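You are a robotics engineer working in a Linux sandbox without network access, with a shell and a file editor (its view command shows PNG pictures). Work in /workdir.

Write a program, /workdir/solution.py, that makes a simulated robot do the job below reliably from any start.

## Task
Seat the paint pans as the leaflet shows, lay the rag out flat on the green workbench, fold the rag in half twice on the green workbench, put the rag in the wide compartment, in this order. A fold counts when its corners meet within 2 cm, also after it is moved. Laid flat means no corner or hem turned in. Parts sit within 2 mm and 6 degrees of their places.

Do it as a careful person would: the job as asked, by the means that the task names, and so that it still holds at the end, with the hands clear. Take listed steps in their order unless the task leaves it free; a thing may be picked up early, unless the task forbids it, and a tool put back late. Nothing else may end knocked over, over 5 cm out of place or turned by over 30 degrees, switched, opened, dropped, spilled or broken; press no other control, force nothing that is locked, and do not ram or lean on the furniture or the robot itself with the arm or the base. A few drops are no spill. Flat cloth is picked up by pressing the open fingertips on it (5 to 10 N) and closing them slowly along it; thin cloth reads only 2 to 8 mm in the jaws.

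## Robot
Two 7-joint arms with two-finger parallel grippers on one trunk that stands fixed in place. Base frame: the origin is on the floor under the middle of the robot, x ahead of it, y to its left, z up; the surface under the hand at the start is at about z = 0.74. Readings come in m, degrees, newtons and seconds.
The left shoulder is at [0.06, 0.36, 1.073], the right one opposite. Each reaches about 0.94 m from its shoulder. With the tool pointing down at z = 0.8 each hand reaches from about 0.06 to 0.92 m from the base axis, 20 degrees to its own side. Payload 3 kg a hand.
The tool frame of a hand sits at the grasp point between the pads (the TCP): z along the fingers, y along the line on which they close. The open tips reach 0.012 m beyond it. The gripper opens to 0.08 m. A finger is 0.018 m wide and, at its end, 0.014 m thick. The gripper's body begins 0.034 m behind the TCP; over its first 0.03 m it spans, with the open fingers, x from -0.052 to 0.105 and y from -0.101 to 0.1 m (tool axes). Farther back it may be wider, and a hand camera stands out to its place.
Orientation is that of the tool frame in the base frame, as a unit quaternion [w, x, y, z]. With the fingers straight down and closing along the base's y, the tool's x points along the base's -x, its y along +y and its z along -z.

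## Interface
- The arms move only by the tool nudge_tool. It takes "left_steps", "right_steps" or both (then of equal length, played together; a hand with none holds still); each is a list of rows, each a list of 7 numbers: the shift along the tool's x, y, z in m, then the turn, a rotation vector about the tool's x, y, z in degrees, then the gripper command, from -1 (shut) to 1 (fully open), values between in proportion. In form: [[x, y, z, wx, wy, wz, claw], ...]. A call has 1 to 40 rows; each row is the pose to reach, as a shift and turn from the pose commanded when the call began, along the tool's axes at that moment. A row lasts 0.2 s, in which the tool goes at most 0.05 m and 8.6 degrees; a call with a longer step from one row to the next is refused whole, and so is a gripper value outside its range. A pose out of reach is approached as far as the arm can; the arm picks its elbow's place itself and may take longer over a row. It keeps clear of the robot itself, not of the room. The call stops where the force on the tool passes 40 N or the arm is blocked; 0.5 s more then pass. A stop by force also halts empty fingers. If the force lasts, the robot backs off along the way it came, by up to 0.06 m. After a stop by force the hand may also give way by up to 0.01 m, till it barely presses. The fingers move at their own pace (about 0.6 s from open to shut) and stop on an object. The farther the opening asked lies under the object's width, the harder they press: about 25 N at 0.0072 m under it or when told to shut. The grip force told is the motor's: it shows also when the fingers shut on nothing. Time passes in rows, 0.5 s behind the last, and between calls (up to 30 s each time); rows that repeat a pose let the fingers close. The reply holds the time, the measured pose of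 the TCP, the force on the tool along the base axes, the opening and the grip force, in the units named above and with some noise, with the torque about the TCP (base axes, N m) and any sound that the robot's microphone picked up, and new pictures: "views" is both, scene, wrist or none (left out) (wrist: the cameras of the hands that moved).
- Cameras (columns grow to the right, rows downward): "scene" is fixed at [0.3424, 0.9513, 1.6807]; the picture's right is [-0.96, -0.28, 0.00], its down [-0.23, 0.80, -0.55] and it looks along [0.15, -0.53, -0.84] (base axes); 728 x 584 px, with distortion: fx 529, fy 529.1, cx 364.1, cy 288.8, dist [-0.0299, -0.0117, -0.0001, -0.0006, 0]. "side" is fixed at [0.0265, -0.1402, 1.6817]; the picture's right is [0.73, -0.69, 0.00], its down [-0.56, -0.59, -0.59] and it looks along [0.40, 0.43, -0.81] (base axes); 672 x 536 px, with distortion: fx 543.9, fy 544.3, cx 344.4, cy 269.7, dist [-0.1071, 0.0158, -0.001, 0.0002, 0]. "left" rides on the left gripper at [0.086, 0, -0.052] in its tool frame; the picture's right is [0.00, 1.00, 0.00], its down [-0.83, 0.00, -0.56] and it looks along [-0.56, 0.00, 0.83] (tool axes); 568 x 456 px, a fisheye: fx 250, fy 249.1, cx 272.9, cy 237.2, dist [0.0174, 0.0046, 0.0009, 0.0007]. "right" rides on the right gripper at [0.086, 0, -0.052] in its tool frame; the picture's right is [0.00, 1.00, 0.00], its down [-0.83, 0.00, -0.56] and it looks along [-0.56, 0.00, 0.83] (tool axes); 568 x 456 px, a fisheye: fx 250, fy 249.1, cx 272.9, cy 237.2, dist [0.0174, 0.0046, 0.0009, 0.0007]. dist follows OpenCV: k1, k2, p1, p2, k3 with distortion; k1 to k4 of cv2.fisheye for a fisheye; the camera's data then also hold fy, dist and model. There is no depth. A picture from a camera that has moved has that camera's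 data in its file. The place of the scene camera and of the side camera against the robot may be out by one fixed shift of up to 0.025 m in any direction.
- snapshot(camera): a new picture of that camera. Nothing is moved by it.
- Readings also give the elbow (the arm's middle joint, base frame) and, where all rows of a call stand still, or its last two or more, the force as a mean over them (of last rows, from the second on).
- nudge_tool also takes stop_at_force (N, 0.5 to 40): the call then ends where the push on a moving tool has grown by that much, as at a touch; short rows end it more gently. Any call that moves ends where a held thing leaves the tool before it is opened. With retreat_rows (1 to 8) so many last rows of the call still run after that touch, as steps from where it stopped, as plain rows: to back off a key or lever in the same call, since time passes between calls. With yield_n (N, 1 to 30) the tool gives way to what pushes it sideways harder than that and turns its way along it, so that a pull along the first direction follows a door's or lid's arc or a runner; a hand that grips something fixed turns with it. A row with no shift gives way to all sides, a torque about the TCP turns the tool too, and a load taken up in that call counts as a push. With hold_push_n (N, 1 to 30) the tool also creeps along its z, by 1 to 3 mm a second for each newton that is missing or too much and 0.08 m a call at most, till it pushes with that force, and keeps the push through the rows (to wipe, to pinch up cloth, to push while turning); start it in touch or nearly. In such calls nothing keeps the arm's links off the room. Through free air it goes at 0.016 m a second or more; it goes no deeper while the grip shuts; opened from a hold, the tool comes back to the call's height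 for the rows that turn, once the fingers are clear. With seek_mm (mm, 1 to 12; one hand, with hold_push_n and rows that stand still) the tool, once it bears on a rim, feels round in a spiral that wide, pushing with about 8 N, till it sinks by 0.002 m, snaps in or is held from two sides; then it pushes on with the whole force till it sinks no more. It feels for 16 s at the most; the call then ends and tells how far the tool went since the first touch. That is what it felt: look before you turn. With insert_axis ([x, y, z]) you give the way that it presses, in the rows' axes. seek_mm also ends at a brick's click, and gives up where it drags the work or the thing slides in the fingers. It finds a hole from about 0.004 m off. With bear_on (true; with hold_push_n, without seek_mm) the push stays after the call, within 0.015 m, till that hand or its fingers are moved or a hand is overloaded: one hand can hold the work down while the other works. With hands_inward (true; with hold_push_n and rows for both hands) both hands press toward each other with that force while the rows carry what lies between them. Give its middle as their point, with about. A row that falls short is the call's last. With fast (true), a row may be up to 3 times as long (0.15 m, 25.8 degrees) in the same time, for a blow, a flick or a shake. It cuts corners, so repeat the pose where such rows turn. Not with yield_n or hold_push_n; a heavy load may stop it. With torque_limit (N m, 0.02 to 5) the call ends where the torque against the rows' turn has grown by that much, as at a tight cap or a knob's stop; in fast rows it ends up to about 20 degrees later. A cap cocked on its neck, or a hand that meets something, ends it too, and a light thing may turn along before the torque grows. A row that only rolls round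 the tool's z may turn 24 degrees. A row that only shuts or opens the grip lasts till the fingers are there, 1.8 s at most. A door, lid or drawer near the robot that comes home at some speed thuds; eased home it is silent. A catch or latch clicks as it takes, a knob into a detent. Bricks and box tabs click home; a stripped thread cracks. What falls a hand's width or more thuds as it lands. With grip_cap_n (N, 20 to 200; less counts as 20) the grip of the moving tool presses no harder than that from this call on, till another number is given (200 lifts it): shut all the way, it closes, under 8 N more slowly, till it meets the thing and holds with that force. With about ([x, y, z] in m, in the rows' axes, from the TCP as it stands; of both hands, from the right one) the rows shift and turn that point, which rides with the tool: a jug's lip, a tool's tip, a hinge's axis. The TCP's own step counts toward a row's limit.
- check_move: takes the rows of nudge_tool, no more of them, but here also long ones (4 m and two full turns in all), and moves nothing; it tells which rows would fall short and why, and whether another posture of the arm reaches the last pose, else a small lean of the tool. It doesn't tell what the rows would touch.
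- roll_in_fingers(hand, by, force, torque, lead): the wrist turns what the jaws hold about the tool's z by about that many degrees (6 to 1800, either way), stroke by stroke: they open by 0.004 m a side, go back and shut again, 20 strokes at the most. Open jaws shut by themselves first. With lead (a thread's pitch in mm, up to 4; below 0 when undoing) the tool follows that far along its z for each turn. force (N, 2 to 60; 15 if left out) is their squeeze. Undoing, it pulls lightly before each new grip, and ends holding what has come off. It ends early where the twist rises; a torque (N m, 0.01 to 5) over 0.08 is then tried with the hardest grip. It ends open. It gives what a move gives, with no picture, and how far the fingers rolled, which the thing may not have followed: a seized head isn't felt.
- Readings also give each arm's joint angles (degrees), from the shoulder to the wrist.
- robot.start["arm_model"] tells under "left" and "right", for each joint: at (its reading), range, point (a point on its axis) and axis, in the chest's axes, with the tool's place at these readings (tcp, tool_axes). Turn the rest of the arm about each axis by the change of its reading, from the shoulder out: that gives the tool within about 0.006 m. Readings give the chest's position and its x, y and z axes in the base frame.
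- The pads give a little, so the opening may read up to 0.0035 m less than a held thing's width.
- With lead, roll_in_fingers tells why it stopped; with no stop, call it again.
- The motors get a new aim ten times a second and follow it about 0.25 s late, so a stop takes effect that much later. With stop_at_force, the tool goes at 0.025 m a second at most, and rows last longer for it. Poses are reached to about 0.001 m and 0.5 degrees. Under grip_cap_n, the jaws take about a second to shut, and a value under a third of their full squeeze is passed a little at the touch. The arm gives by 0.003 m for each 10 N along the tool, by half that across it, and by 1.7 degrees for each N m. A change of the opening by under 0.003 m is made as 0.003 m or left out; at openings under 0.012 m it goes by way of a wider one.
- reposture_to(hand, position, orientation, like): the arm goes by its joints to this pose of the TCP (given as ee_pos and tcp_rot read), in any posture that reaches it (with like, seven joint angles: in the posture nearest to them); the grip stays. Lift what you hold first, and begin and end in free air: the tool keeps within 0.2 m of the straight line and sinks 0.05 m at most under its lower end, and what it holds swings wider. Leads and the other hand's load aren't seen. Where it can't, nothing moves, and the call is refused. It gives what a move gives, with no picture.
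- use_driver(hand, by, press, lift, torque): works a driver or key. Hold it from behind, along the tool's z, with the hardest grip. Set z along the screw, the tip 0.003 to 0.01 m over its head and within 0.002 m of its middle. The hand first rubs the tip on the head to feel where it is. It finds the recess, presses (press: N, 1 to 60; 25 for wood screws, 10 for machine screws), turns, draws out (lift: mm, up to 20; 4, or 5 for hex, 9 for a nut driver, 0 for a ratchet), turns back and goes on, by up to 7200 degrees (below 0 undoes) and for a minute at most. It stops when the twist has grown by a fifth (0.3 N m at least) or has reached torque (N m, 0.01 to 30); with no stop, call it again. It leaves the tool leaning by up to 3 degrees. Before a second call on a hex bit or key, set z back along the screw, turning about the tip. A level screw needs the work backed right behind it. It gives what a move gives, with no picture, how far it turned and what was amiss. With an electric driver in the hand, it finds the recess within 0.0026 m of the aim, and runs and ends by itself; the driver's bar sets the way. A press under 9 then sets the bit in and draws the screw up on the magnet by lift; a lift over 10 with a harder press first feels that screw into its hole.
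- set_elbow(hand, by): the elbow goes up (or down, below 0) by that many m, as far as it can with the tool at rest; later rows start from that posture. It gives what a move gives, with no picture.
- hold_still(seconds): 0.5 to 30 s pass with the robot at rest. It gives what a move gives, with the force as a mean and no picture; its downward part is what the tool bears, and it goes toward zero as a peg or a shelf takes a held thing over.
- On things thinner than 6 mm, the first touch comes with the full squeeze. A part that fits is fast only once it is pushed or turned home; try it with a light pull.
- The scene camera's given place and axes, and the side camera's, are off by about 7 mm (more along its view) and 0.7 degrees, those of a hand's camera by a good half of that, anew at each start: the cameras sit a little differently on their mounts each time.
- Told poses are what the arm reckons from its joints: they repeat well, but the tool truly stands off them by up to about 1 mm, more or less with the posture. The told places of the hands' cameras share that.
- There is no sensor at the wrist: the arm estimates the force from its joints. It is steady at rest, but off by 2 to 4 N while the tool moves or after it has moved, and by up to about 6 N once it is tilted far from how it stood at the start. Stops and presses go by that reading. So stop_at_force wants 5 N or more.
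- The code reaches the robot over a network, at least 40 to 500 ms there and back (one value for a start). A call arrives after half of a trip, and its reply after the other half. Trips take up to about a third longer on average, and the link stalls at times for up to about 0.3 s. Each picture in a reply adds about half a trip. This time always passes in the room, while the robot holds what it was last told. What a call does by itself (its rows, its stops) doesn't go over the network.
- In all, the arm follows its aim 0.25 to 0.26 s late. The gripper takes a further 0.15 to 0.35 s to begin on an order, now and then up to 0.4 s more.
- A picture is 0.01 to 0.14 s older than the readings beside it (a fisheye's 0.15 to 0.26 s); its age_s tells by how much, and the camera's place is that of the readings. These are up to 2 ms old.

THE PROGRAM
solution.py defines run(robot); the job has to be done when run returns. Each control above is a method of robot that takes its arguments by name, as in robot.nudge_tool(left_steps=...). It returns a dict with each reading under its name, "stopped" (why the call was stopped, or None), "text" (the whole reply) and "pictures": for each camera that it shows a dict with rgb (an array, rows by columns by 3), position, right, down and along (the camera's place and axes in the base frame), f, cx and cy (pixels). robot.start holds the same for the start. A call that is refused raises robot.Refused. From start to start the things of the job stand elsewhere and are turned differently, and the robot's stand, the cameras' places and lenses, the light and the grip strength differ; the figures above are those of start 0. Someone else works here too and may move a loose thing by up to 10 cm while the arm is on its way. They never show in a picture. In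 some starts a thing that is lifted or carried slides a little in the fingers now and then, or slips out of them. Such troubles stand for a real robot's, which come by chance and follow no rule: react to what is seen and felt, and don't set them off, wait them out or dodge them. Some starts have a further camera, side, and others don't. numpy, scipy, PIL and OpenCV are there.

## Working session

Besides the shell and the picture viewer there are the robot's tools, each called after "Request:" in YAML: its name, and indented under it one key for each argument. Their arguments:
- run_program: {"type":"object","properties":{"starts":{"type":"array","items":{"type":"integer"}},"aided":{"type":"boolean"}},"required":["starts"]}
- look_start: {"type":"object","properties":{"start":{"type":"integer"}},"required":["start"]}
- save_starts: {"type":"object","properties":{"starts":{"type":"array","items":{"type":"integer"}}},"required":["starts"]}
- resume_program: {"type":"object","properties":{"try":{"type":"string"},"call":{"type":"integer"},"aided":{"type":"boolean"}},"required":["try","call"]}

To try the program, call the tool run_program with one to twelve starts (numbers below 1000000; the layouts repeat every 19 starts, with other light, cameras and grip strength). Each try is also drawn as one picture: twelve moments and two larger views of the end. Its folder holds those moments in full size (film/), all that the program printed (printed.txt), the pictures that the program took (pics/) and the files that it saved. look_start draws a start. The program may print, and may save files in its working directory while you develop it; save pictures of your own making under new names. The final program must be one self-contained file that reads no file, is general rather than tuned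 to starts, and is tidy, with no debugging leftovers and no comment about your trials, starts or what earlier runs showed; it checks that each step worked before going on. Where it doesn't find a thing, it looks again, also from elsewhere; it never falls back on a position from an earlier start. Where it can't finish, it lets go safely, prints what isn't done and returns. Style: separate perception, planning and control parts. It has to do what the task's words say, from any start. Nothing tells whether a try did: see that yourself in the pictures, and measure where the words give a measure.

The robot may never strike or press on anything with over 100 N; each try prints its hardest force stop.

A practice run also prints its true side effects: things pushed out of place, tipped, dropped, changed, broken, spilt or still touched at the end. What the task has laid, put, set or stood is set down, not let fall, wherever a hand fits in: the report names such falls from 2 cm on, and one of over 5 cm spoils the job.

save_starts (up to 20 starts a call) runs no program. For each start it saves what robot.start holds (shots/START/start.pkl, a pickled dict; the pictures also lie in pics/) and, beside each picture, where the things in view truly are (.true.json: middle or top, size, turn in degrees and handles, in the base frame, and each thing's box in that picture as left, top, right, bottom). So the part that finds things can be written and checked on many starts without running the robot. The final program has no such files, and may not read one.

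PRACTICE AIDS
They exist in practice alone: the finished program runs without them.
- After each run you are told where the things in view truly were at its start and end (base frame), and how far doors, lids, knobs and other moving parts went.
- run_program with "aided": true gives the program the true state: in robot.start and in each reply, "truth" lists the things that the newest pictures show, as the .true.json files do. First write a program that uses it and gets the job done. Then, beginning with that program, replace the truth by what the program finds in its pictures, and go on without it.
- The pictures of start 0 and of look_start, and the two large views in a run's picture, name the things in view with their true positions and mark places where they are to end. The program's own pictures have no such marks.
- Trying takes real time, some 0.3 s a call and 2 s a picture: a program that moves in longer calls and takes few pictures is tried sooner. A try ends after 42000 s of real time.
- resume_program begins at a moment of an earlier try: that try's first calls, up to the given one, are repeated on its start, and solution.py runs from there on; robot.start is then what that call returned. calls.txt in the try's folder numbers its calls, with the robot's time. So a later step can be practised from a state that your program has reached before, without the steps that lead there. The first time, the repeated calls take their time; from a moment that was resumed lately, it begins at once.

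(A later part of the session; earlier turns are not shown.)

```bash
cd /workdir && cat src/k_arms.py src/n_rag.py
```

```text
# ======================================================================================
# Control: the arms
# ======================================================================================

class Arms:
    """Moves the hands through poses and keeps the latest readings."""

    ROW_SHIFT, ROW_TURN, CALL_ROWS, CALL_TURN = 0.045, 8.0, 40, 150.0

    def __init__(self, robot):
        self.robot = robot
        self.reading = robot.start
        self.yaws = {"left": 0.0, "right": 0.0}
        self.openings = {hand: min(self.width(hand), MAX_OPENING) for hand in self.yaws}
        self.mounts = {hand: Mount() for hand in self.yaws}
        chest = Frame(np.array(robot.start["chest position"]), np.array(robot.start["chest axes"]).T)
        self.shoulders = {hand: chest.to_base(robot.start["arm_model"][hand]["point"][0]) for hand in self.yaws}

    def pose(self, hand):
        w, x, y, z = self.reading[hand + "_tcp_rot"]
        frame = Frame(np.array(self.reading[hand + "_ee_pos"], float), Rotation.from_quat([x, y, z, w]).as_matrix())
        return Pose.of(frame, self.yaws[hand])

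    def width(self, hand):
        return self.reading[hand + "_gripper_width"]

    def look(self, hand):
        return View(self.robot.snapshot(camera=hand)["pictures"][hand], self.mounts[hand])

    def is_at(self, hand, pose, distance=0.006, angle=3.0):
        now = self.pose(hand)
        return length(now.position - pose.position) < distance and self._angle(now, pose) < angle

    def go(self, hand, *path, **options):
        return self.follow({hand: path}, **options)

    def follow(self, paths, step=ROW_SHIFT, rest=0, **options):
        """Takes each hand along its poses, all in step, then rests for so many rows.

        Gives False if the robot stopped on the way or fell short of it.
        """
        hands = list(paths)
        stations = list(zip(*paths.values()))
        stations += stations[-1:] * rest
        while stations:
            starts = [self.pose(hand) for hand in hands]
            rows = self._rows(starts, stations, step)
            turns = [max(map(self._angle, starts, row)) for row in rows[:self.CALL_ROWS]]
            count = next((k for k, turn in enumerate(turns) if turn > self.CALL_TURN), len(turns))
            steps = {hand + "_steps": [self._encode(hand, start, row[k]) for row in rows[:count]]
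                     for k, (hand, start) in enumerate(zip(hands, starts))}
            self.reading = self.robot.nudge_tool(**steps, **options)
            for hand, start, end in zip(hands, starts, rows[count - 1]):
                self.yaws[hand] = (start.yaw + end.yaw) / 2
                self.yaws[hand] = self.pose(hand).yaw
            short = any(length(self.pose(hand).position - end.position) > 0.03 for hand, end in zip(hands, rows[count - 1]))
            if self.reading["stopped"] or short:
                return False
            stations = rows[count:]
        return True

    def grip(self, hands, opening, rows=2, **options):
        """Sets the opening while the hands stand still."""
        return self.follow({hand: [self.pose(hand).opened(opening)] * rows for hand in hands}, **options)

    def slide(self, hand, position, **options):
        """Shifts a hand without turning it, which is the most exact way to move it."""
        return self.go(hand, replace(self.pose(hand), position=position), **options)

    def is_wound(self, hand):
        """Whether the shoulder or the forearm has twisted far round."""
        joints = self.reading[hand + "_joint angles"]
        return abs(joints[2]) > 85 or abs(joints[4]) > 110

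    def unwind(self, hand, pose):
        """Goes by the joints to a pose in free air, with the elbow up and the arm untwisted."""
        now = self.pose(hand)
        self.go(hand, now.shifted(at_height(0.3 * (pose.position - now.position), 0.0)).at(pose.position[2]))
        mirror = 1 if hand == "left" else -1
        azimuth = heading(pose.position - self.shoulders[hand])
        x, y, z, w = map(float, Rotation.from_matrix(pose.frame.axes).as_quat())
        like = [-mirror * azimuth, 5.0, 0.0, 140.0, 0.0, 35.0, float(mirror * (pose.yaw - azimuth))]
        try:
            self.reading = self.robot.reposture_to(hand=hand, position=[*map(float, pose.position)],
                                                   orientation=[w, x, y, z], like=like)
        except self.robot.Refused:
            return
        self.yaws[hand] = pose.yaw

    def _rows(self, starts, stations, step):
        rows = []
        for ends in stations:
            count = max(max(length(b.position - a.position) / step, self._sweep(a, b) / self.ROW_TURN)
                        for a, b in zip(starts, ends))
            count = max(1, int(np.ceil(count - 1e-6)))
            rows += [[a.blend(b, k / count) for a, b in zip(starts, ends)] for k in range(1, count + 1)]
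            starts = ends
        return rows

    def _encode(self, hand, start, pose):
        if pose.opening is not None:
            self.openings[hand] = float(np.clip(pose.opening, 0.0, MAX_OPENING))
        change = start.frame.inverse().carrying(pose.frame)
        turn = Rotation.from_matrix(change.axes).as_rotvec(degrees=True)
        return [*map(float, change.origin), *map(float, turn), 2 * self.openings[hand] / MAX_OPENING - 1]

    @staticmethod
    def _sweep(a, b):
        """No less than the angle through which a hand turns on its way between two poses."""
        leaning = np.radians(max(length(a.lean), length(b.lean)))
        bend, twist = length(np.subtract(b.lean, a.lean)), abs(b.yaw - a.yaw)
        return float(np.sqrt(bend ** 2 + twist ** 2 + bend * twist * leaning))

    @staticmethod
    def _angle(a, b):
        return float(np.degrees(Rotation.from_matrix(a.frame.axes.T @ b.frame.axes).magnitude()))


# ======================================================================================
# Control: the rag
# ======================================================================================

class RagWork:
    """Opens the rag out on the bench, folds it twice and lays it in the wide compartment."""

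    TOUCH_HEIGHT = 0.019
    SAFE_HEIGHT = 0.15
    LEAST_HOLD = 0.0008

    def __init__(self, arms, board):
        self.arms, self.board = arms, board
        self.obstacles = [Block(board, *pair) for pair in (BOARD, BOX, LEAFLET)]
        self.bench = None
        self.home = None
        self.spot = None

    # Moving and looking.

    def travel(self, goals):
        """Takes empty hands to their poses by way of a height that clears the rag."""
        paths, safe = {}, self.board.origin[2] + BENCH_LEVEL + self.SAFE_HEIGHT
        for hand, goal in goals.items():
            if self.arms.is_wound(hand):
                self.arms.unwind(hand, self.aside(hand))
            now = self.arms.pose(hand)
            paths[hand] = [now.at(max(now.position[2], safe)), goal.at(max(goal.position[2], safe)), goal]
        self.arms.follow(paths, rest=2)
        return all(self.arms.is_at(hand, goal) for hand, goal in goals.items())

    def wide_holds(self, poses):
        """The holds that swing both hands, well apart and facing each other, from square on to over these poses."""
        near = Hold.of(poses)
        wide = replace(near, half=max(near.half, 0.125), splay=0.0).at(self.bench.z + self.SAFE_HEIGHT)
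        square = replace(wide, angle=wide.angle - np.sign(wide.angle) * max(0.0, abs(wide.angle) - 20))
        return [square] + square.swung_to(wide)

    def approach(self, poses):
        """Brings one hand or both to just over their poses. Tells whether they got there."""
        hovers = {hand: pose.shifted(UP * 0.07) for hand, pose in poses.items()}
        if len(poses) == 1:
            self.travel({hand: self.aside(hand) for hand in self.arms.shoulders if hand not in poses})
            return self.travel(hovers)
        holds = self.wide_holds(poses)
        if self.travel(holds[0].poses(poses["left"].opening)):
            self.arms.follow({hand: path + [hovers[hand]] for hand, path in paths_of(holds).items()}, rest=2)
        return all(self.arms.is_at(hand, hover) for hand, hover in hovers.items())

    def part_hands(self):
        """Swings hands that stand one behind the other back to their own sides."""
        poses = {hand: self.arms.pose(hand) for hand in self.arms.shoulders}
        if (poses["left"].position - poses["right"].position)[1] < 0.22:
            self.arms.follow(paths_of(self.wide_holds(poses)[::-1]))

    def aside(self, hand):
        """A pose in which a hand is out of the other's way and out of its pictures."""
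        side = 1 if hand == "left" else -1
        return Pose(self.board.to_base([-0.1, BOARD[0][1] - 0.25 + 0.36 * side, 0.26]), -30.0 * side)

    def view_from(self, pose):
        right = self.aside("right")
        self.travel({"left": pose} if self.arms.is_at("right", right, 0.03, 10) else {"left": pose, "right": right})
        return self.arms.look("left")

    def over(self, point, height=0.4):
        """The pose, within the left arm's reach, that best looks down on a point."""
        pose = overhead(point, height)
        offset = at_height(pose.position - self.arms.shoulders["left"], 0.0)
        return pose.shifted(-max(0.0, length(offset) - 0.69) * unit(offset))

    def locate_bench(self):
        """Finds the free part of the bench, and on it the home for the rag, in easy reach of both arms."""
        for x in (-0.08, 0.05, -0.15):
            view = self.view_from(self.over(self.board.to_base([x, BOARD[0][1] - 0.25, BENCH_LEVEL]), 0.42))
            self.bench = find_bench(view, self.board)
            if self.bench is not None:
                shoulder = self.bench.frame.to_local(self.arms.shoulders["left"])
                self.home = self.spot = self.bench.place(max(shoulder[0] + 0.525, self.bench.low[0] + 0.24), self.bench.low[1] + 0.21)
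                return
        raise Unfinished("the free part of the workbench was not found")

    def look(self, height=0.4):
        """Sees the whole rag from straight above."""
        elsewhere = iter(([0.0, 0.04, 0.0], [-0.14, 0.04, 0.0], [0.14, 0.04, 0.0]) * 2)
        for _ in range(6):
            pose = self.over(self.spot, height)
            cloth = Cloth(self.view_from(pose), self.bench)
            if cloth.outline is None:
                self.spot, height = self.home + next(elsewhere), 0.44
                continue
            self.spot = at_height(cloth.middle, self.bench.z)
            if length(self.over(self.spot, height).position - pose.position) < (0.02 if cloth.cut_off else 0.06):
                return cloth
        raise Unfinished("the rag was not found on the workbench")

    # Handling.

    def holding(self):
        return [hand for hand, opening in self.arms.openings.items() if opening == 0 and self.arms.width(hand) > self.LEAST_HOLD]

    def pinch(self, poses, push=7):
        """Presses the open fingers on the cloth and shuts them. Tells whether all hands hold it."""
        arms = self.arms
        if not self.approach(poses):
            return False
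        arms.follow({hand: [pose] for hand, pose in poses.items()}, step=0.025)
        arms.grip(poses, None, rows=7, hold_push_n=push)
        arms.grip(poses, 0.0, hold_push_n=push, grip_cap_n=60)
        return set(self.holding()) == set(poses)

    def carry(self, paths, **options):
        """Follows the paths with the rag. Tells whether all hands still hold it."""
        self.arms.follow(paths, **options)
        return set(paths) <= set(self.holding())

    def rise(self, hands, height):
        return self.carry({hand: [self.arms.pose(hand).shifted(UP * height)] for hand in hands}, step=0.025)

    def spread(self, hands, forward, opening=0.05, onward=0.02):
        """Lets go on the bench so that the fingers smooth their pleat out toward the free edge."""
        arms = self.arms
        arms.grip(hands, None, rows=6, hold_push_n=5)
        strokes = [(width / 2, width) for width in np.linspace(0.012, opening, 8)] + [(opening / 2 + onward, opening)]
        arms.follow({hand: [arms.pose(hand).shifted(at_height(forward * advance, 0.0)).opened(width)
                            for advance, width in strokes] for hand in hands}, step=0.008, rest=2, hold_push_n=5)
        self.rise(hands, 0.08)

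    def let_go(self):
        """Lowers what the hands still hold onto the bench, opens them and takes them clear."""
        arms, hands = self.arms, list(self.arms.shoulders)
        lowered = {hand: [arms.pose(hand).at(min(arms.pose(hand).position[2], self.bench.z + 0.05))] for hand in self.holding()}
        if lowered:
            arms.follow(lowered, step=0.02)
        arms.grip(hands, 0.05)
        self.rise(hands, 0.06)
        self.part_hands()

    # Opening the rag out.

    def lay_flat(self):
        outward, missed = np.zeros(2), []
        for _ in range(LAYS):
            cloth = self.look()
            if is_flat(cloth):
                return cloth
            pinch = plan_opening(cloth, self.arms.shoulders, self.obstacles, self.bench.z + self.TOUCH_HEIGHT, outward, missed)
            if pinch is None:
                raise Unfinished("the rag lies out of reach")
            if self.pinch(pinch.poses):
                outward = self.lay_by_both(pinch) if len(pinch.poses) == 2 else self.lay_by_one()
                missed = []
            else:
                missed += [pose.position for hand, pose in pinch.poses.items() if hand not in self.holding()]
                self.let_go()
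        raise Unfinished("the rag does not lie flat")

    def lay_by_one(self):
        """Draws the rag out along the bench with the one hand that holds it. Gives the way it was drawn."""
        arms, holding, forward = self.arms, self.holding(), toward(self.board.yaw)
        for hand in holding:
            other = "right" if hand == "left" else "left"
            self.rise([hand, other], max(0.0, self.bench.z + self.SAFE_HEIGHT - arms.pose(hand).position[2]))
            self.part_hands()
            self.travel({other: self.aside(other).opened(0.05)})
            yaw = wrapped(self.board.yaw + 90, arms.pose(hand).yaw, 180)
            path = [Pose(self.home + at_height(advance * forward, height), yaw, lean * forward) for advance, height, lean in LONG_LAY]
            raised = arms.pose(hand).blend(path[0], 0.3).at(path[0].position[2])
            if self.carry({hand: [raised, path[0]]}, step=0.03, rest=5) and self.carry({hand: path[1:]}, step=0.018):
                self.spread([hand], forward)
                self.spot = self.home
                return forward
        self.let_go()
        return np.zeros(2)

    def lay_by_both(self, pinch):
        """Hangs the rag from both hands and draws it out, free edge first. Gives the way it was drawn."""
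        stations = HEM_LAY if pinch.is_hem else LONG_LAY
        taken = Hold.of({hand: self.arms.pose(hand) for hand in pinch.poses})
        way = 1 if pinch.outward @ toward(taken.angle) > 0 else -1
        hanging = replace(taken, middle=self.home + UP * stations[0][1], angle=self.board.yaw)
        lifted = taken.at(self.bench.z + 0.27)
        if not (self.rise(pinch.poses, 0.05) and self.carry(paths_of([lifted] + lifted.swung_to(hanging)), step=0.03)):
            return self.lay_by_one()
        half = self.tauten(hanging, RAG_SIDE / 2 - SETBACK if pinch.is_hem else 0.16)
        holds = replace(hanging, half=half, splay=0.0 if half > 0.07 else taken.splay).laying(stations, way, self.bench.z)
        if len(self.holding()) < 2 or not self.carry(paths_of(holds[:1]), step=0.025, rest=5):
            return self.lay_by_one()
        if not self.carry(paths_of(holds[1:]), step=0.015):
            self.arms.follow(paths_of(holds[-1:]), step=0.015)
        self.spread(pinch.poses, way * toward(hanging.angle))
        self.spot = self.home
        return way * toward(hanging.angle)

    def tauten(self, hold, most):
        """Draws the hands apart till the cloth between them is straight. Gives half of their distance."""
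        if hold.half > most - 0.008:
            return hold.half
        if self.arms.follow(paths_of([replace(hold, half=most - 0.003)]), step=0.005, stop_at_force=6):
            return most - 0.003
        return length(self.arms.pose("left").position - self.arms.pose("right").position) / 2 - 0.003
```

```bash
cd /workdir && for f in dev/dbg.py dev/hooks_rag.py dev/r1.py dev/r2.py dev/x_common.py dev/x1.py dev/cal_test.py dev/lib.py dev/flat_data.py dev/p1.py looks.py corners.py show.py; do echo "=== $f"; cat $f; done
```

```text
=== dev/dbg.py


# ---------------- dev only ----------------
import time as _time, pickle as _pickle
np.set_printoptions(suppress=True,precision=2,linewidth=170)
_T0=_time.time(); NAMES='purple pink red orange yellow black brown green teal blue'.split()
TRUTH={}; CALLS=[0]
class _Spy:
    def __init__(s,r): s._r=r; s.start=r.start; s.Refused=r.Refused; s._t(r.start)
    def _t(s,rep):
        for t in rep.get('truth') or []: TRUTH[t['name']]=t
    def __getattr__(s,n):
        def f(**kw):
            rep=getattr(s._r,n)(**kw); CALLS[0]+=1; s._t(rep)
            if rep.get('stopped'): log('   stopped:',rep['stopped'][8:90])
            for ln in rep['text'].split('\n'):
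                if 'short' in ln and not rep.get('stopped'): log('   SHORT',ln[:260])
                if 'sound' in ln or 'heard' in ln: log('   SOUND',ln[:100])
            s.rep=rep
            return rep
        return f
def log(*a):
    with open('log.txt','a') as f: print('[%d]'%CALLS[0],*a,file=f)
def traced(cls,name,after=None,before=None):
    f=getattr(cls,name)
    def g(self,*a,**k):
        if before: before(self,*a)
        r=f(self,*a,**k)
        if after: after(self,r,*a)
        return r
    setattr(cls,name,g)
=== dev/hooks_rag.py
def _sp(p): return f"{np.round(p.position*1e3).astype(int)} y{p.yaw:.0f}"
_LOOKS=[]
def _rt():
    t=TRUTH.get('rag'); return (None,None,None) if not t else (np.array(t['own_corners']),t['lies_open'],t['top_z'])
def _meet():
    c=_rt()[0]
    return '' if c is None else 'd01 %.0f d32 %.0f d03 %.0f d12 %.0f d02 %.0f d13 %.0f'%tuple(1000*np.linalg.norm(c[i]-c[j]) for i,j in[(0,1),(3,2),(0,3),(1,2),(0,2),(1,3)])
_ci=Cloth.__init__
def _cinit(s,view,*a,**k): _ci(s,view,*a,**k); s.view=view
Cloth.__init__=_cinit
def _save(s,c,tag):
    v=c.view; _LOOKS.append(dict(rgb=v.rgb.astype(np.uint8),told=(v.told.origin,v.told.axes),focal=v.focal,middle=v.middle,lens=v.lens,err=v.mount.error,
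      bench=(s.bench.frame.origin,s.bench.frame.axes,s.bench.low,s.bench.high),truth=_rt(),call=CALLS[0],tag=tag,pinch=[]))
    _pickle.dump(_LOOKS,open('looks.pkl','wb'))
def _lk(s,c,*a):
    _save(s,c,'look'); q=c.quad(); t=_rt()
    log('look',len(_LOOKS)-1,'size %.2f'%(c.size/.315**2),'sides',np.round(np.linalg.norm(q-np.roll(q,1,0),axis=1)*1e3).astype(int),'cut' if c.cut_off else '','open',t[1],t[2],_meet() if t[1] and (t[1]>.85 or c.size/.315**2<.56) and 'FOLD' in globals() else '','t',s.arms.reading['clock'])
traced(RagWork,'look',_lk)
def _pb(s,poses,*a):
    c=_rt()[0]; s._d=''
    if _LOOKS: _LOOKS[-1]['pinch']=[p.position for p in poses.values()]; _pickle.dump(_LOOKS,open('looks.pkl','wb'))
    if c is not None:
        for p in poses.values():
            d=np.linalg.norm(c[:,:2]-p.position[:2],axis=1); s._d+=' c%d@%.0f'%(d.argmin(),d.min()*1e3)
traced(RagWork,'pinch',lambda s,r,poses,*a: log('  pinch',r,*[f"{h[0]} {_sp(p)} w{s.arms.width(h)*1e3:.1f} z{s.arms.pose(h).position[2]*1e3:.0f}" for h,p in poses.items()],s._d),_pb)
traced(RagWork,'tauten',lambda s,r,h,m: log('  taut %.0f->%.0f'%(h.half*2e3,r*2e3),'w',s.arms.width('left'),s.arms.width('right')))
traced(RagWork,'lay_by_one',None,lambda s: log('  LAY BY ONE',s.holding()))
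traced(RagWork,'approach',lambda s,r,g: r or log('APPROACH FAILED',[(h,_sp(p),_sp(s.arms.pose(h))) for h,p in g.items()]))
traced(RagWork,'travel',lambda s,r,g,*a: r or log('TRAVEL FAILED',[(h,_sp(p),_sp(s.arms.pose(h))) for h,p in g.items()]))
traced(RagWork,'locate_bench',lambda s,r: log('bench',s.bench.place(*s.bench.low),s.bench.place(*s.bench.high)))
traced(Arms,'unwind',lambda s,r,h,p: log('UNWIND',h,s.reading[h+'_joint angles']))
def _setup(robot):
    robot=_Spy(robot); arms=Arms(robot); w=PanWork(arms,'left')
    arms.go('right',Pose(np.array([.45,-.2,1.02]),0.)); w.locate_tray()
    r=RagWork(arms,w.board); r.locate_bench(); return arms,w,r

_po=plan_opening
def plan_opening(*a):
    p=_po(*a)
    if p: log('  plan','hem' if p.is_hem else 'stretch' if len(p.poses)==2 else 'lone','%.2f'%p.score,'out',np.round(p.outward,1))
    return p
=== dev/r1.py
def run(robot):
    arms,w,r=_setup(robot)
    try: r.lay_flat()
    except Unfinished as e: print(e)
    log('done',arms.reading['clock'],'real %.0f'%(_time.time()-_T0))
=== dev/r2.py
LAYS=13
_V=[0]; _flat=is_flat
def is_flat(c):
    global SETBACK
    log('  == after',_VN[0],'flat',_flat(c),'open',_rt()[1],'trust',sorted(round(k.trust,2) for k in c.corners())[-4:])
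    _V[0]+=1; SETBACK=(.022,.013)[(_V[0]//2)%2]; _VN[0]='%s%d'%('FR'[(_V[0]//4+_V[1])%2],SETBACK*1000)
    return False
_VN=['-']
def _spread(self,hands,forward,opening=.05,onward=.02):
    arms=self.arms; arms.grip(hands,None,rows=6,hold_push_n=5)
    if _VN[0][0]=='F': strokes=[(w/2,w) for w in np.linspace(.012,opening,8)]+[(opening/2+onward,opening)]
    else: strokes=[(-w/2,w) for w in np.linspace(.012,opening,8)]+[(-opening/2,opening)]*2+[(opening/2+onward,opening)]
    arms.follow({h:[arms.pose(h).shifted(at_height(forward*a,0.)).opened(w) for a,w in strokes] for h in hands},step=.008,rest=2,hold_push_n=5)
    self.rise(hands,.08)
RagWork.spread=_spread
def run(robot):
    arms,w,r=_setup(robot); k=int(abs(TRUTH['rag']['centre'][0])*1000); _V[0]=k%4; _V.append((k//4)%2)
    try: r.lay_flat()
    except Unfinished as e: print(e)
    is_flat(r.look())
    log('done',arms.reading['clock'],'real %.0f'%(_time.time()-_T0))
=== dev/x_common.py
def _resume(robot,tray=(.547,.4305,.7605)):
    robot=_Spy(robot); arms=Arms(robot)
    for h,m in (('left',-70),('right',70)): arms.yaws[h]=m; arms.yaws[h]=arms.pose(h).yaw
    board=Frame.level(tray,0); r=RagWork(arms,board)
    r.bench=Area(board.moved([0,BOARD[0][1],BENCH_LEVEL]),np.array([-.26,-.49]),np.array([.5,0])); r.spot=r.bench_place(.27)
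    return arms,r
def _state(tag):
    c,o,top=_rt(); log(tag,'open',o,'top',top,'sides',np.round(np.linalg.norm(c-np.roll(c,1,0),axis=1)*1e3).astype(int),'diag',np.round(np.linalg.norm(c[:2]-c[2:],axis=1)*1e3).astype(int),'z',np.round((c[:,2]-.74)*1e3).astype(int))
=== dev/x1.py
def variant(r,way,along,inside,opening,back,mode,on):
    arms=r.arms; c=_rt()[0]; idx=np.argsort(-way*c[:,0])[:2]; L,R=sorted(c[idx],key=lambda p:-p[1])
    u=unit((L-R)[:2]); n=square_to(u); n=n*np.sign(n[0])*-way
    mid=(L+R)[:2]/2+inside*n
    hold=Hold(at_height(mid,.759),wrapped(heading(u)-90),length((L-R)[:2])/2-along)
    if not r.pinch(hold.poses(opening)): r.let_go(['left','right']); return
    arms.follow(paths_of([hold.at(.80)]),step=.025)
    hang=replace(hold,middle=r.bench_place(0.04 if way>0 else .465,.32),angle=0.)
    arms.follow(paths_of([hold.at(1.01),replace(hang,middle=r.bench_place(.24,.32))]),step=.03)
    d=inside-.027
    st=[(0,.32,0),(.01,.295-d,0),(.11,.26-d,0),(.21,.16-d*.5,0),(.34-d,.05,0)]
    holds=hang.laying(st,way,.74)
    arms.follow(paths_of(holds[:1]),step=.025,rest=5); arms.follow(paths_of(holds[1:3]),step=.015)
    f=way*toward(0); H=['left','right']
    if mode=='air':
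        arms.follow(paths_of(holds[3:]+hang.laying([(.36-d,.04,0)],way,.74)),step=.02)
        arms.follow(paths_of(hang.laying([(.36-d,.04,30)],way,.74)))
        arms.follow(paths_of(hang.laying([(.365-d,.04,30),(.375-d,.04,30)],way,.74),.04),rest=1)
        arms.follow(paths_of(hang.laying([(.41-d,.07,30),(.41-d,.12,0)],way,.74)),step=.02)
    else:
        arms.follow(paths_of(holds[3:]+hang.laying([(.35-d,.045,0),(.35-d-back,.02,0)],way,.74)),step=.015)
        arms.grip(H,0.,rows=6,hold_push_n=5)
        P={h:arms.pose(h) for h in H}; W=opening+.008
        arms.follow({h:[P[h].shifted(at_height(f*w/2,0)).opened(w) for w in np.linspace(.012,W,8)]+[P[h].shifted(at_height(f*(W/2+on),0)).opened(W)] for h in H},step=.008,rest=2,hold_push_n=5)
        arms.follow({h:[arms.pose(h).shifted(UP*.08)] for h in H},step=.025)
    r.spot=r.bench_place(.25); r.look(); _state(f'== {along} {inside} {opening} {back} {mode} {on}')
def run(robot):
    arms,r=_resume(robot); r.look(); _state('start')
    variant(r,-1,.026,.052,.052,.02,'press',.03)
    variant(r,1,.026,.040,.046,.012,'press',.025)
    variant(r,-1,.026,.027,.042,0,'air',0)
    variant(r,1,.026,.027,.042,0,'press',.02)
    variant(r,-1,.040,.052,.052,.02,'press',.03)
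    variant(r,1,.026,.052,.052,.02,'press',.03)
=== dev/cal_test.py
exec(open('/workdir/dev/lib.py').read())
import time
def calib(run):
    m=Mount(); al=runviews(run,mount=m)
    k=min(i for i in range(min(12,len(al))) if al[i].told.origin[2]<1.0)-1
    vs=al[k:k+5]; t0=time.time()
    found=find_tray(al[0],BENCH_GUESS-BENCH_LEVEL) is not None
    t=find_tray(vs[0],BENCH_GUESS-BENCH_LEVEL); t1=fit_tray(vs[0],t) or t
    t2=calibrate_on_tray(vs,t1)
    return al[k+5:],vs,m,found,t2,time.time()-t0
for run in sys.argv[1:]:
    rest,vs,m,found,t2,dt=calib(run); c=np.array(truth(int(run.split(':')[1]))['wide compartment']['top']); true=c-COMPARTMENT_MIDDLE
    ag=None if t2 is None else fit_traces([trace_swatches(v,t2,.0015) for v in vs],t2,.45)[1]
    b=find_bench(rest[0],t2) if t2 and int(run.split(':')[0])>24 else None
    print(run,found,vs[0].name,'cal',None if t2 is None else (t2.origin-true)*1e3,np.array(ag),'%.1fs'%dt,'' if b is None else (b.low*1e3,b.high*1e3))
=== dev/lib.py
import glob,json,sys,types,cv2,numpy as np
src=''.join(open(f).read() for f in sorted(glob.glob('/workdir/src/*.py')))
exec(compile(src,'SRC','exec'),globals())
np.set_printoptions(suppress=True,precision=2,linewidth=160)
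sys.path.insert(0,'/workdir')
from montage import montage
def loadpic(path):
    j=json.load(open(path[:-4]+'.json')); j['rgb']=cv2.imread(path)[...,::-1].copy(); return j
def rundir(k):
    k=str(k).split(':'); return sorted(glob.glob(f'/workdir/runs/{int(k[0]):03d}_start{k[1] if len(k)>1 else "*"}'))[0]
def runviews(d,cam='left',mount=None):
    mount=mount or Mount(); out=[]
    for f in sorted(glob.glob(f'{rundir(d)}/pics/*_{cam}.png')):
        if '/000_' in f: continue
        v=View(loadpic(f),mount); v.name=f.split('/')[-1][:-4]; out.append(v)
    return out
def truth(s):
    T={}
    for f in glob.glob(f'/workdir/shots/{s%19}/pics/*.true.json'):
        for t in json.load(open(f))['things']: T[t['name']]=t
    return T
NAMES='purple pink red orange yellow black brown green teal blue'.split()
def bgr(im): return np.clip(im,0,255).astype(np.uint8)[...,::-1].copy()
=== dev/flat_data.py
exec(open('/workdir/dev/lib.py').read()); exec(open('/workdir/dev/ragdraw.py').read())
R=[]
for r in sys.argv[1:]:
    for i,L in enumerate(looks(r)):
        T=L['truth'][0]
        if L['truth'][1]<.88: continue
        c=Cloth(L['view'],L['area']); q=c.quad(); g=c.gaps(q)*1e3
        k=np.linalg.norm(q[:,None]-T[:,:2],axis=-1).argmin(1); d=np.linalg.norm(q-T[k,:2],axis=1)*1e3; z=(T[k,2]-.74)*1e3
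        sides=np.linalg.norm(q-np.roll(q,1,0),axis=1)*1e3; diag=np.linalg.norm(q[:2]-q[2:],axis=1)*1e3
        bow=max(c.gaps(q[j]+np.linspace(.1,.9,40)[:,None]*(q[j-1]-q[j])).max() for j in range(4))*1e3
        R.append(dict(name=f'{r}/{i}',open=L['truth'][1],top=L['truth'][2],size=c.size/.315**2,g=g,d=d,z=z,sides=sides,diag=diag,bow=bow))
pickle.dump(R,open('v/flat.pkl','wb'))
=== dev/p1.py
def run(robot):
    robot=_Spy(robot); arms=Arms(robot); w=PanWork(arms,'left')
    arms.go('right',Pose(np.array([.45,-.1,1.02]),0.))
    try: w.run()
    except Unfinished as e: print(e)
    log('done',sorted(w.seated),arms.reading['clock'],'real %.0f'%(_time.time()-_T0))
=== looks.py
# looks.py cols scale RUN:START[/a-b] ...
exec(open('/workdir/dev/lib.py').read()); exec(open('/workdir/dev/ragdraw.py').read())
ims=[]
for r in sys.argv[3:]:
    r,_,sel=r.partition('/'); Ls=list(enumerate(looks(r)))
    if sel:
        idx=[]
        for part in sel.split(','):
            a,_,b=part.partition('-'); idx+=list(range(int(a),int(b or a)+1))
        Ls=[x for x in Ls if x[0] in idx]
    for i,L in Ls:
        c=Cloth(L['view'],L['area']); ims.append(draw(L['view'],c,L['truth'][0],f"{r}/{i} {L['truth'][1]}",half=.23,extra=[(p,(255,0,0)) for p in L['pinch']]))
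montage(ims,'v/a.png',int(sys.argv[1]),float(sys.argv[2]))
=== corners.py
# corners.py RUN:START/a-b ... : the four corners of each look, enlarged
exec(open('/workdir/dev/lib.py').read()); exec(open('/workdir/dev/ragdraw.py').read())
ims=[]
for r in sys.argv[3:]:
    r,_,sel=r.partition('/'); Ls=list(enumerate(looks(r))); a,_,b=sel.partition('-')
    for i,L in Ls[int(a):int(b or a)+1]:
        c=Cloth(L['view'],L['area']); q=c.box(); m=q.mean(0); T=[]
        q=sorted(q,key=lambda p:(p[0]>m[0],p[1]>m[1]))
        for p in q:
            g=Grid(p+.035*unit(m-p),.05,c.grid.z,.0007); im=bgr(L['view'].colours(g.points())); P=lambda p: tuple(int(round(v)) for v in g.cell(np.asarray(p))[::-1])
            if L['truth'][0] is not None:
              for k,t in enumerate(L['truth'][0]): cv2.circle(im,P(t),2,(255,0,255),-1); cv2.putText(im,'%d:%d'%(k,round((t[2]-.74)*1e3)),P(t+[.012,0,0]),0,.4,(255,0,255),1)
            for t in L['pinch']: cv2.circle(im,P(t),3,(255,0,0),1)
            T.append(im)
        im=np.vstack([np.hstack(T[:2]),np.hstack(T[2:])]); cv2.putText(im,f"{r}/{i} {L['truth'][1]}",(80,150),0,.55,(0,0,0),2); ims.append(im)
montage(ims,'v/a.png',int(sys.argv[1]),float(sys.argv[2]))
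=== show.py
import sys,glob
from montage import *
# show.py RUN[:START] a b cols scale
k=sys.argv[1].split(':'); d=sorted(glob.glob(f'runs/{int(k[0]):03d}_start{k[1] if len(k)>1 else "*"}'))[0]
a=int(sys.argv[2]) if len(sys.argv)>2 else 0; b=int(sys.argv[3]) if len(sys.argv)>3 else 999
cols=int(sys.argv[4]) if len(sys.argv)>4 else 4; sc=float(sys.argv[5]) if len(sys.argv)>5 else 0.7
f=sorted(glob.glob(d+'/pics/*.png')); f=[x for x in f if '/000_' not in x]
print(len(f)); f=f[a:b]
montage(f,'v/a.png',cols,sc,[x.split('/')[-1][:-4] for x in f])
```

```bash
cd /workdir && cat src/m_pans.py && cat dev/hooks_pan.py
```

```text
# ======================================================================================
# Control: seating the pans
# ======================================================================================

class PanWork:
    """Finds the tray and the pans, and seats each pan in the well behind the swatch of its colour."""

    LOOKOUTS = ((0.40, 0.55), (0.40, 0.35), (0.40, 0.75), (0.52, 0.55), (0.28, 0.55))
    FINGERTIP_GAP = 0.0022

    def __init__(self, arms, hand):
        self.arms, self.hand = arms, hand
        self.tray = None
        self.board = None
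        self.palette = None
        self.pans = {}
        self.seated = set()

    def run(self):
        self.locate_tray()
        self.survey()
        for _ in range(3):
            for well in range(len(WELLS)):
                if well not in self.seated:
                    self.seat(well)
            self.inspect_tray()
            if len(self.seated) == len(WELLS):
                return
        raise Unfinished(f"{len(WELLS) - len(self.seated)} of the pans are not seated")

    # Moving and looking.

    @property
    def well_yaw(self):
        """The yaw at which the hand closes along the wells."""
        return wrapped(self.tray.yaw - 90, -45, 180)

    def travel(self, goal):
        """Goes to a pose by way of a height that clears everything in the paint set."""
        arms, hand = self.arms, self.hand
        for attempt in range(2):
            now = arms.pose(hand)
            safe = self.tray.origin[2] + 0.042 + 0.0005 * max(length(now.lean), length(goal.lean))
            far = length((goal.position - now.position)[:2]) > 0.025 or abs(goal.yaw - now.yaw) > 15
            if attempt or far and arms.is_wound(hand):
                open_air = arms.shoulders[hand][:2] + 0.42 * unit((self.tray.origin - arms.shoulders[hand])[:2])
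                arms.unwind(hand, Pose(at_height(open_air, safe + 0.1), float(np.clip(goal.yaw, -60, 60))))
                now, far = arms.pose(hand), True
            path = [now.at(max(now.position[2], safe)), goal.at(max(goal.position[2], safe))] if far else []
            arms.go(hand, *path, goal, rest=2)
            if "left the tool" in (arms.reading["stopped"] or ""):
                return False
            if arms.is_at(hand, goal):
                return True
        return False

    def view_from(self, pose):
        self.travel(pose)
        return self.arms.look(self.hand)

    def locate_tray(self):
        """Finds the tray, and calibrates the hand's camera on its swatches."""
        for x, y in self.LOOKOUTS * 2:
            lookout = Pose(np.array([x, y, BENCH_GUESS + 0.28]), 0.0, (3.0, 0.0), MAX_OPENING)
            self.arms.go(self.hand, self.arms.pose(self.hand).at(lookout.position[2] + 0.02), lookout, rest=3)
            views = [self.arms.look(self.hand)]
            self.tray = find_tray(views[0], BENCH_GUESS - BENCH_LEVEL)
            if self.tray is None:
                continue
            self.tray = fit_tray(views[0], self.tray) or self.tray
            middle = self.tray.to_base([0.012, 0.0, 0.0])
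            for turn, pitch in ((170, 12), (90, 18), (0, 26), (0, 0)):
                views.append(self.view_from(viewpoint(middle, self.well_yaw + turn, pitch, 0.175)))
            tray = calibrate_on_tray(views, self.tray)
            if tray is not None:
                self.tray, self.board, self.palette = tray, tray, Palette(views[1:], tray)
                return
        raise Unfinished("the tray of the paint set was not found")

    def track_tray(self, view):
        """Follows the box, which stands loose on its board. Tells whether this view bore it out."""
        tray = fit_tray(view, self.tray)
        if tray is not None:
            self.tray = tray
            return True
        for turn, distance in ((90, 0.22), (0, 0.3), (140, 0.3)):
            view = self.view_from(viewpoint(self.tray.origin, self.well_yaw + turn, 18, distance, None))
            rough = find_tray(view, self.tray.origin[2])
            tray = None if rough is None else fit_tray(view, rough, (0.006, 0.005, 0.003, 0.0015))
            if tray is not None:
                self.tray = tray
                return False
        raise Unfinished("the tray of the paint set was lost from sight")

    def survey(self, wanted=None):
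        """Looks over the board for the loose pans, and farther afield while some are missing."""
        wanted = set(range(len(WELLS))) - self.seated if wanted is None else {wanted}
        rounds = ([(-0.17, y, 0, 20, 0.2) for y in (-0.02, 0.12, 0.26)],
                  [(0.02, y, 0, 15, 0.22) for y in (0.21, 0.0)] + [(-0.17, y, -60, 20, 0.24) for y in (0.05, 0.22)],
                  [(x, y, 0, 20, 0.24) for y in (0.42, -0.2) for x in (-0.17, 0.02)])
        sightings = []
        for spots in rounds:
            for x, y, turn, pitch, distance in spots:
                target = self.tray.to_base([x, y, 0.0])
                view = self.view_from(viewpoint(target, self.well_yaw + 90 + turn, pitch, distance))
                sightings += spot_pans(view, self.tray, target, 0.17)
            self.pans = self.named(sightings)
            if wanted <= set(self.pans):
                return

    def named(self, sightings):
        """The frames of the loose pans among the sightings, by the index of their well."""
        seats = [seat_frame(self.tray, well).origin for well in self.seated]
        loose = [s for s in sightings if all(length(s.frame.origin - seat) > 0.006 for seat in seats)
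                 and not (is_over_tray(s.frame, self.tray) and self.palette.is_wood(s.colour))]
        pans = name_pans(loose, self.palette, sorted(set(range(len(WELLS))) - self.seated))
        return {well: settled(pan) for well, pan in pans.items()}

    def inspect_tray(self):
        """Checks all wells from above, and from close by those that leave a doubt."""
        seated = set()
        for x in (-0.016, 0.086):
            view = self.view_from(viewpoint(self.tray.to_base([x, 0.0, 0.0]), self.well_yaw, 26, 0.16))
            if self.track_tray(view):
                seated |= {well for well in range(len(WELLS)) if self.shows_seated(view, well)}
        self.seated = seated | {well for well in sorted(self.seated - seated) if self.inspect_well(well)}

    def inspect_well(self, well):
        """Tells whether the right pan sits in a well; notes where the pans about it lie if not."""
        for turn, pitch, distance in ((0, 18, 0.14), (90, 22, 0.16), (0, 28, 0.17)):
            seat = seat_frame(self.tray, well).origin
            view = self.view_from(viewpoint(seat, self.well_yaw + turn, pitch, distance, None))
            if not self.track_tray(view):
                continue
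            if self.shows_seated(view, well):
                return True
            self.seated.discard(well)
            seen = self.named(spot_pans(view, self.tray, seat, 0.1))
            self.pans.update(seen)
            if well in seen and seen[well].origin[2] > seat[2] + 0.002:
                break
        return False

    def shows_seated(self, view, well):
        pan = fit_pan(view, seat_frame(self.tray, well), (0.002, 0.0015, 0.0015))
        if pan is None or not is_seated(pan, self.tray, well):
            return False
        colour = patch_colour(view, pan, PAINT_HALF)
        return self.palette.distance(colour, well) < 32 and not self.palette.is_wood(colour)

    # Handling.

    def seat(self, well):
        for _ in range(7):
            if well not in self.pans:
                self.survey(well)
            if well not in self.pans:
                break
            index = self.choose_pan(well)
            grasp, held = self.pick(index)
            if held is None:
                continue
            if index != well or not grasp.direct:
                self.park(index, held)
            elif self.insert(well, held):
                self.seated.add(well)
                self.pans.pop(well, None)
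                return

    def grasp_for(self, index, barred=(), favoured=None):
        others = [pan for k, pan in self.pans.items() if k != index] + [seat_frame(self.tray, k) for k in self.seated]
        obstacles = set_blocks(self.tray, self.board) + [pan_block(pan) for pan in others]
        shoulder = self.arms.shoulders[self.hand]
        return plan_pan_grasp(self.pans[index], obstacles, shoulder, self.well_yaw + 70, barred, favoured)

    def choose_pan(self, well):
        """The pan for this well if there is room to take it, else a neighbour that is in its way."""
        distances = {k: length(pan.origin - self.pans[well].origin) for k, pan in self.pans.items()}
        for index in sorted(distances, key=distances.get):
            grasp = self.grasp_for(index) if distances[index] < 0.065 else None
            if grasp is not None and grasp.room > 0.0015:
                return index
        return well

    def approach(self, index):
        """Hovers over a pan and looks at it till the planned grasp is borne out. Gives it, or None."""
        arms, hand = self.arms, self.hand
        barred, looked_from = [], None
        for _ in range(6):
            grasp = self.grasp_for(index, barred, looked_from)
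            if grasp is None:
                break
            hover = grasp.pose.backed(0.045)
            if looked_from is not None and arms.is_at(hand, hover, 0.015, 7):
                return grasp
            if not self.travel(hover):
                barred.append(hover)
                continue
            seen = self.named(spot_pans(arms.look(hand), self.tray, self.pans[index].origin, 0.1))
            if index not in seen:
                above = viewpoint(self.pans[index].origin, self.well_yaw + 90, 25, 0.18)
                seen = self.named(spot_pans(self.view_from(above), self.tray, self.pans[index].origin, 0.15))
            if index not in seen:
                break
            self.pans.update(seen)
            looked_from = hover
        del self.pans[index]
        return None

    def pick(self, index):
        """Takes a pan. Gives the grasp and the pan's frame in the tool, which is None after a miss."""
        arms, hand = self.arms, self.hand
        grasp = self.approach(index)
        if grasp is None:
            return None, None
        arms.go(hand, grasp.pose.backed(0.03), grasp.pose.backed(0.015), rest=1)
        if arms.go(hand, grasp.pose, step=0.005, stop_at_force=9):
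            arms.grip([hand], 0.0)
            if abs(arms.width(hand) - grasp.width + 0.001) < 0.003:
                held = arms.pose(hand).frame.inverse().carrying(self.pans.pop(index))
                arms.go(hand, grasp.pose.backed(0.03).opened(0.0), step=0.02)
                return grasp, replace(held, origin=held.origin * [1, 0, 1])
            arms.grip([hand], grasp.pose.opening)
        arms.go(hand, grasp.pose.backed(0.045), step=0.02)
        del self.pans[index]
        return grasp, None

    def carry(self, goal):
        """Brings the held pan to a pose. Tells whether it is still between the fingers."""
        self.travel(goal)
        if self.arms.width(self.hand) > 0.01:
            return True
        self.pans.clear()
        return False

    def let_go(self):
        arms, hand = self.arms, self.hand
        arms.grip([hand], max(arms.width(hand), 0.03) + 0.008)
        arms.go(hand, arms.pose(hand).backed(0.03), step=0.015)

    def park(self, index, held):
        """Sets a pan down in the wide compartment, where there is room to take it by its ends."""
        goal = parking_frame(self.tray, self.pans.values())
        if abs(held.axes[1, 1]) > 0.7:
            goal = goal.moved(np.zeros(3), UP * 90)
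        pose = parking_pose(held, goal, self.well_yaw)
        if self.carry(pose.shifted(UP * 0.03)):
            self.arms.go(self.hand, pose.shifted(UP * 0.008), step=0.02)
            self.arms.go(self.hand, pose, step=0.004, stop_at_force=7)
            self.pans[index] = goal
            self.let_go()

    def insert(self, well, held):
        """Lowers the held pan into its well, lets go, and tells whether it sits there."""
        arms, hand = self.arms, self.hand
        for attempt in range(4):
            if not self.carry(carrying_pose(held, seat_frame(self.tray, well), self.well_yaw).shifted(UP * 0.04)):
                return False
            view = arms.look(hand)
            sag = measure_sag(view, arms.pose(hand).frame.carrying(held))
            if sag > 0.0012:
                held = held.moved(-UP * sag)
            if self.track_tray(view) and self.lower_into(well, held, feel=attempt > 0):
                break
        self.let_go()
        return self.inspect_well(well)

    def lower_into(self, well, held, feel):
        """Goes down as far as the fingers allow, feeling for the well if asked to. Tells whether the pan is in."""
        arms, hand = self.arms, self.hand
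        pose = carrying_pose(held, seat_frame(self.tray, well), self.well_yaw)
        rim = pose.position[2] - FLOOR_LEVEL
        lowest = pose.position[2] + max(0.001, self.tray.origin[2] + self.FINGERTIP_GAP - fingertip_height(pose))
        inside = max(lowest + 0.0008, rim - 0.0022)
        arms.go(hand, pose.at(rim + 0.01), step=0.02, rest=1)
        for height in (0.005, 0.003, 0.002):
            arms.slide(hand, at_height(pose.position, rim + height), rest=1)
            if length((arms.pose(hand).position - pose.position)[:2]) < 0.0003:
                break
        arms.slide(hand, at_height(pose.position, lowest), step=0.003, stop_at_force=7)
        if not feel or arms.pose(hand).position[2] < inside:
            return arms.pose(hand).position[2] < inside
        arms.grip([hand], 0.0, hold_push_n=5, seek_mm=3)
        place = arms.pose(hand).position
        arms.slide(hand, at_height(place, max(lowest, place[2] + 0.001)))
        return place[2] < inside
def _short(p): return f"{np.round(p.position*1e3).astype(int)} yaw {p.yaw:.0f} lean {np.round(p.lean)}"
_ERR=[]
def _sl(s,r,hand,pos): _ERR.append(np.round((s.pose(hand).position-pos)*1e3,1).tolist())
traced(Arms,'slide',_sl)
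def _lb(s,well,held,*a):
    t=TRUTH.get(NAMES[well]+' paint pan')
    if t: s._d=(s.arms.pose('left').frame.carrying(held).to_base([0,0,-.007])-t['centre'])*1e3,t.get('size'),t.get('turn')
    else: s._d=''
def _li(s,r,*a):
    txt=s.arms.robot.rep['text']
    log('  lower',r,_ERR[-2:],'n',len(_ERR),'held-true',s._d); _ERR.clear()
traced(PanWork,'lower_into',_li,_lb)
def _gr(s,r,*a):
    tx=s.robot.rep['text']
    if 'felt' in tx or 'spiral' in tx or 'first touch' in tx: log('   SEEK',[l for l in tx.split('\n') if 'touch' in l or 'felt' in l][:2])
traced(Arms,'grip',_gr)
def _ss(s,r,view,k):
    p=fit_pan(view,seat_frame(s.tray,k),(.002,.0015,.0015))
    if not r or k not in s.seated: log('  seated',NAMES[k],r,None if p is None else f"{seat_frame(s.tray,k).to_local(p.origin)*1e3} tilt {p.tilt:.1f}",'box',(s.tray.origin-s.board.origin)*1e3)
traced(PanWork,'shows_seated',_ss)
def _ap(s,g,k):
    t=TRUTH.get(NAMES[k]+' paint pan'); f=s.pans.get(k)
    log('pick',NAMES[k],None if g is None else f"{_short(g.pose)} w{g.width*1e3:.0f} d {g.direct} room {g.room*1e3:.1f}", '' if f is None or t is None else (f.to_base([0,0,-.007])-t['centre'])*1e3,'' if f is None else 'tilt %.0f'%f.tilt,'t',s.arms.reading['clock'])
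traced(PanWork,'approach',_ap)
traced(PanWork,'pick',lambda s,r,k: r[1] is None and log('  MISS',NAMES[k],s.arms.width('left')))
traced(PanWork,'carry',lambda s,r,k: r or log('  LOST',s.arms.width('left')))
traced(PanWork,'track_tray',lambda s,r,k: r or log('  TRAY REFOUND',(s.tray.origin-s.board.origin)*1e3))
traced(PanWork,'survey',lambda s,r,*a: log('survey',a,sorted(s.pans)))
traced(PanWork,'locate_tray',lambda s,r: log('tray',s.tray.origin*1e3,round(s.tray.yaw,2),s.arms.mounts['left'].error*[1e3,1e3,1e3,1,1,1]))
traced(Arms,'unwind',lambda s,r,h,p: log('UNWIND',h,s.reading[h+'_joint angles']))
traced(PanWork,'travel',lambda s,r,g: r or log('TRAVEL FAILED',_short(g)))
```

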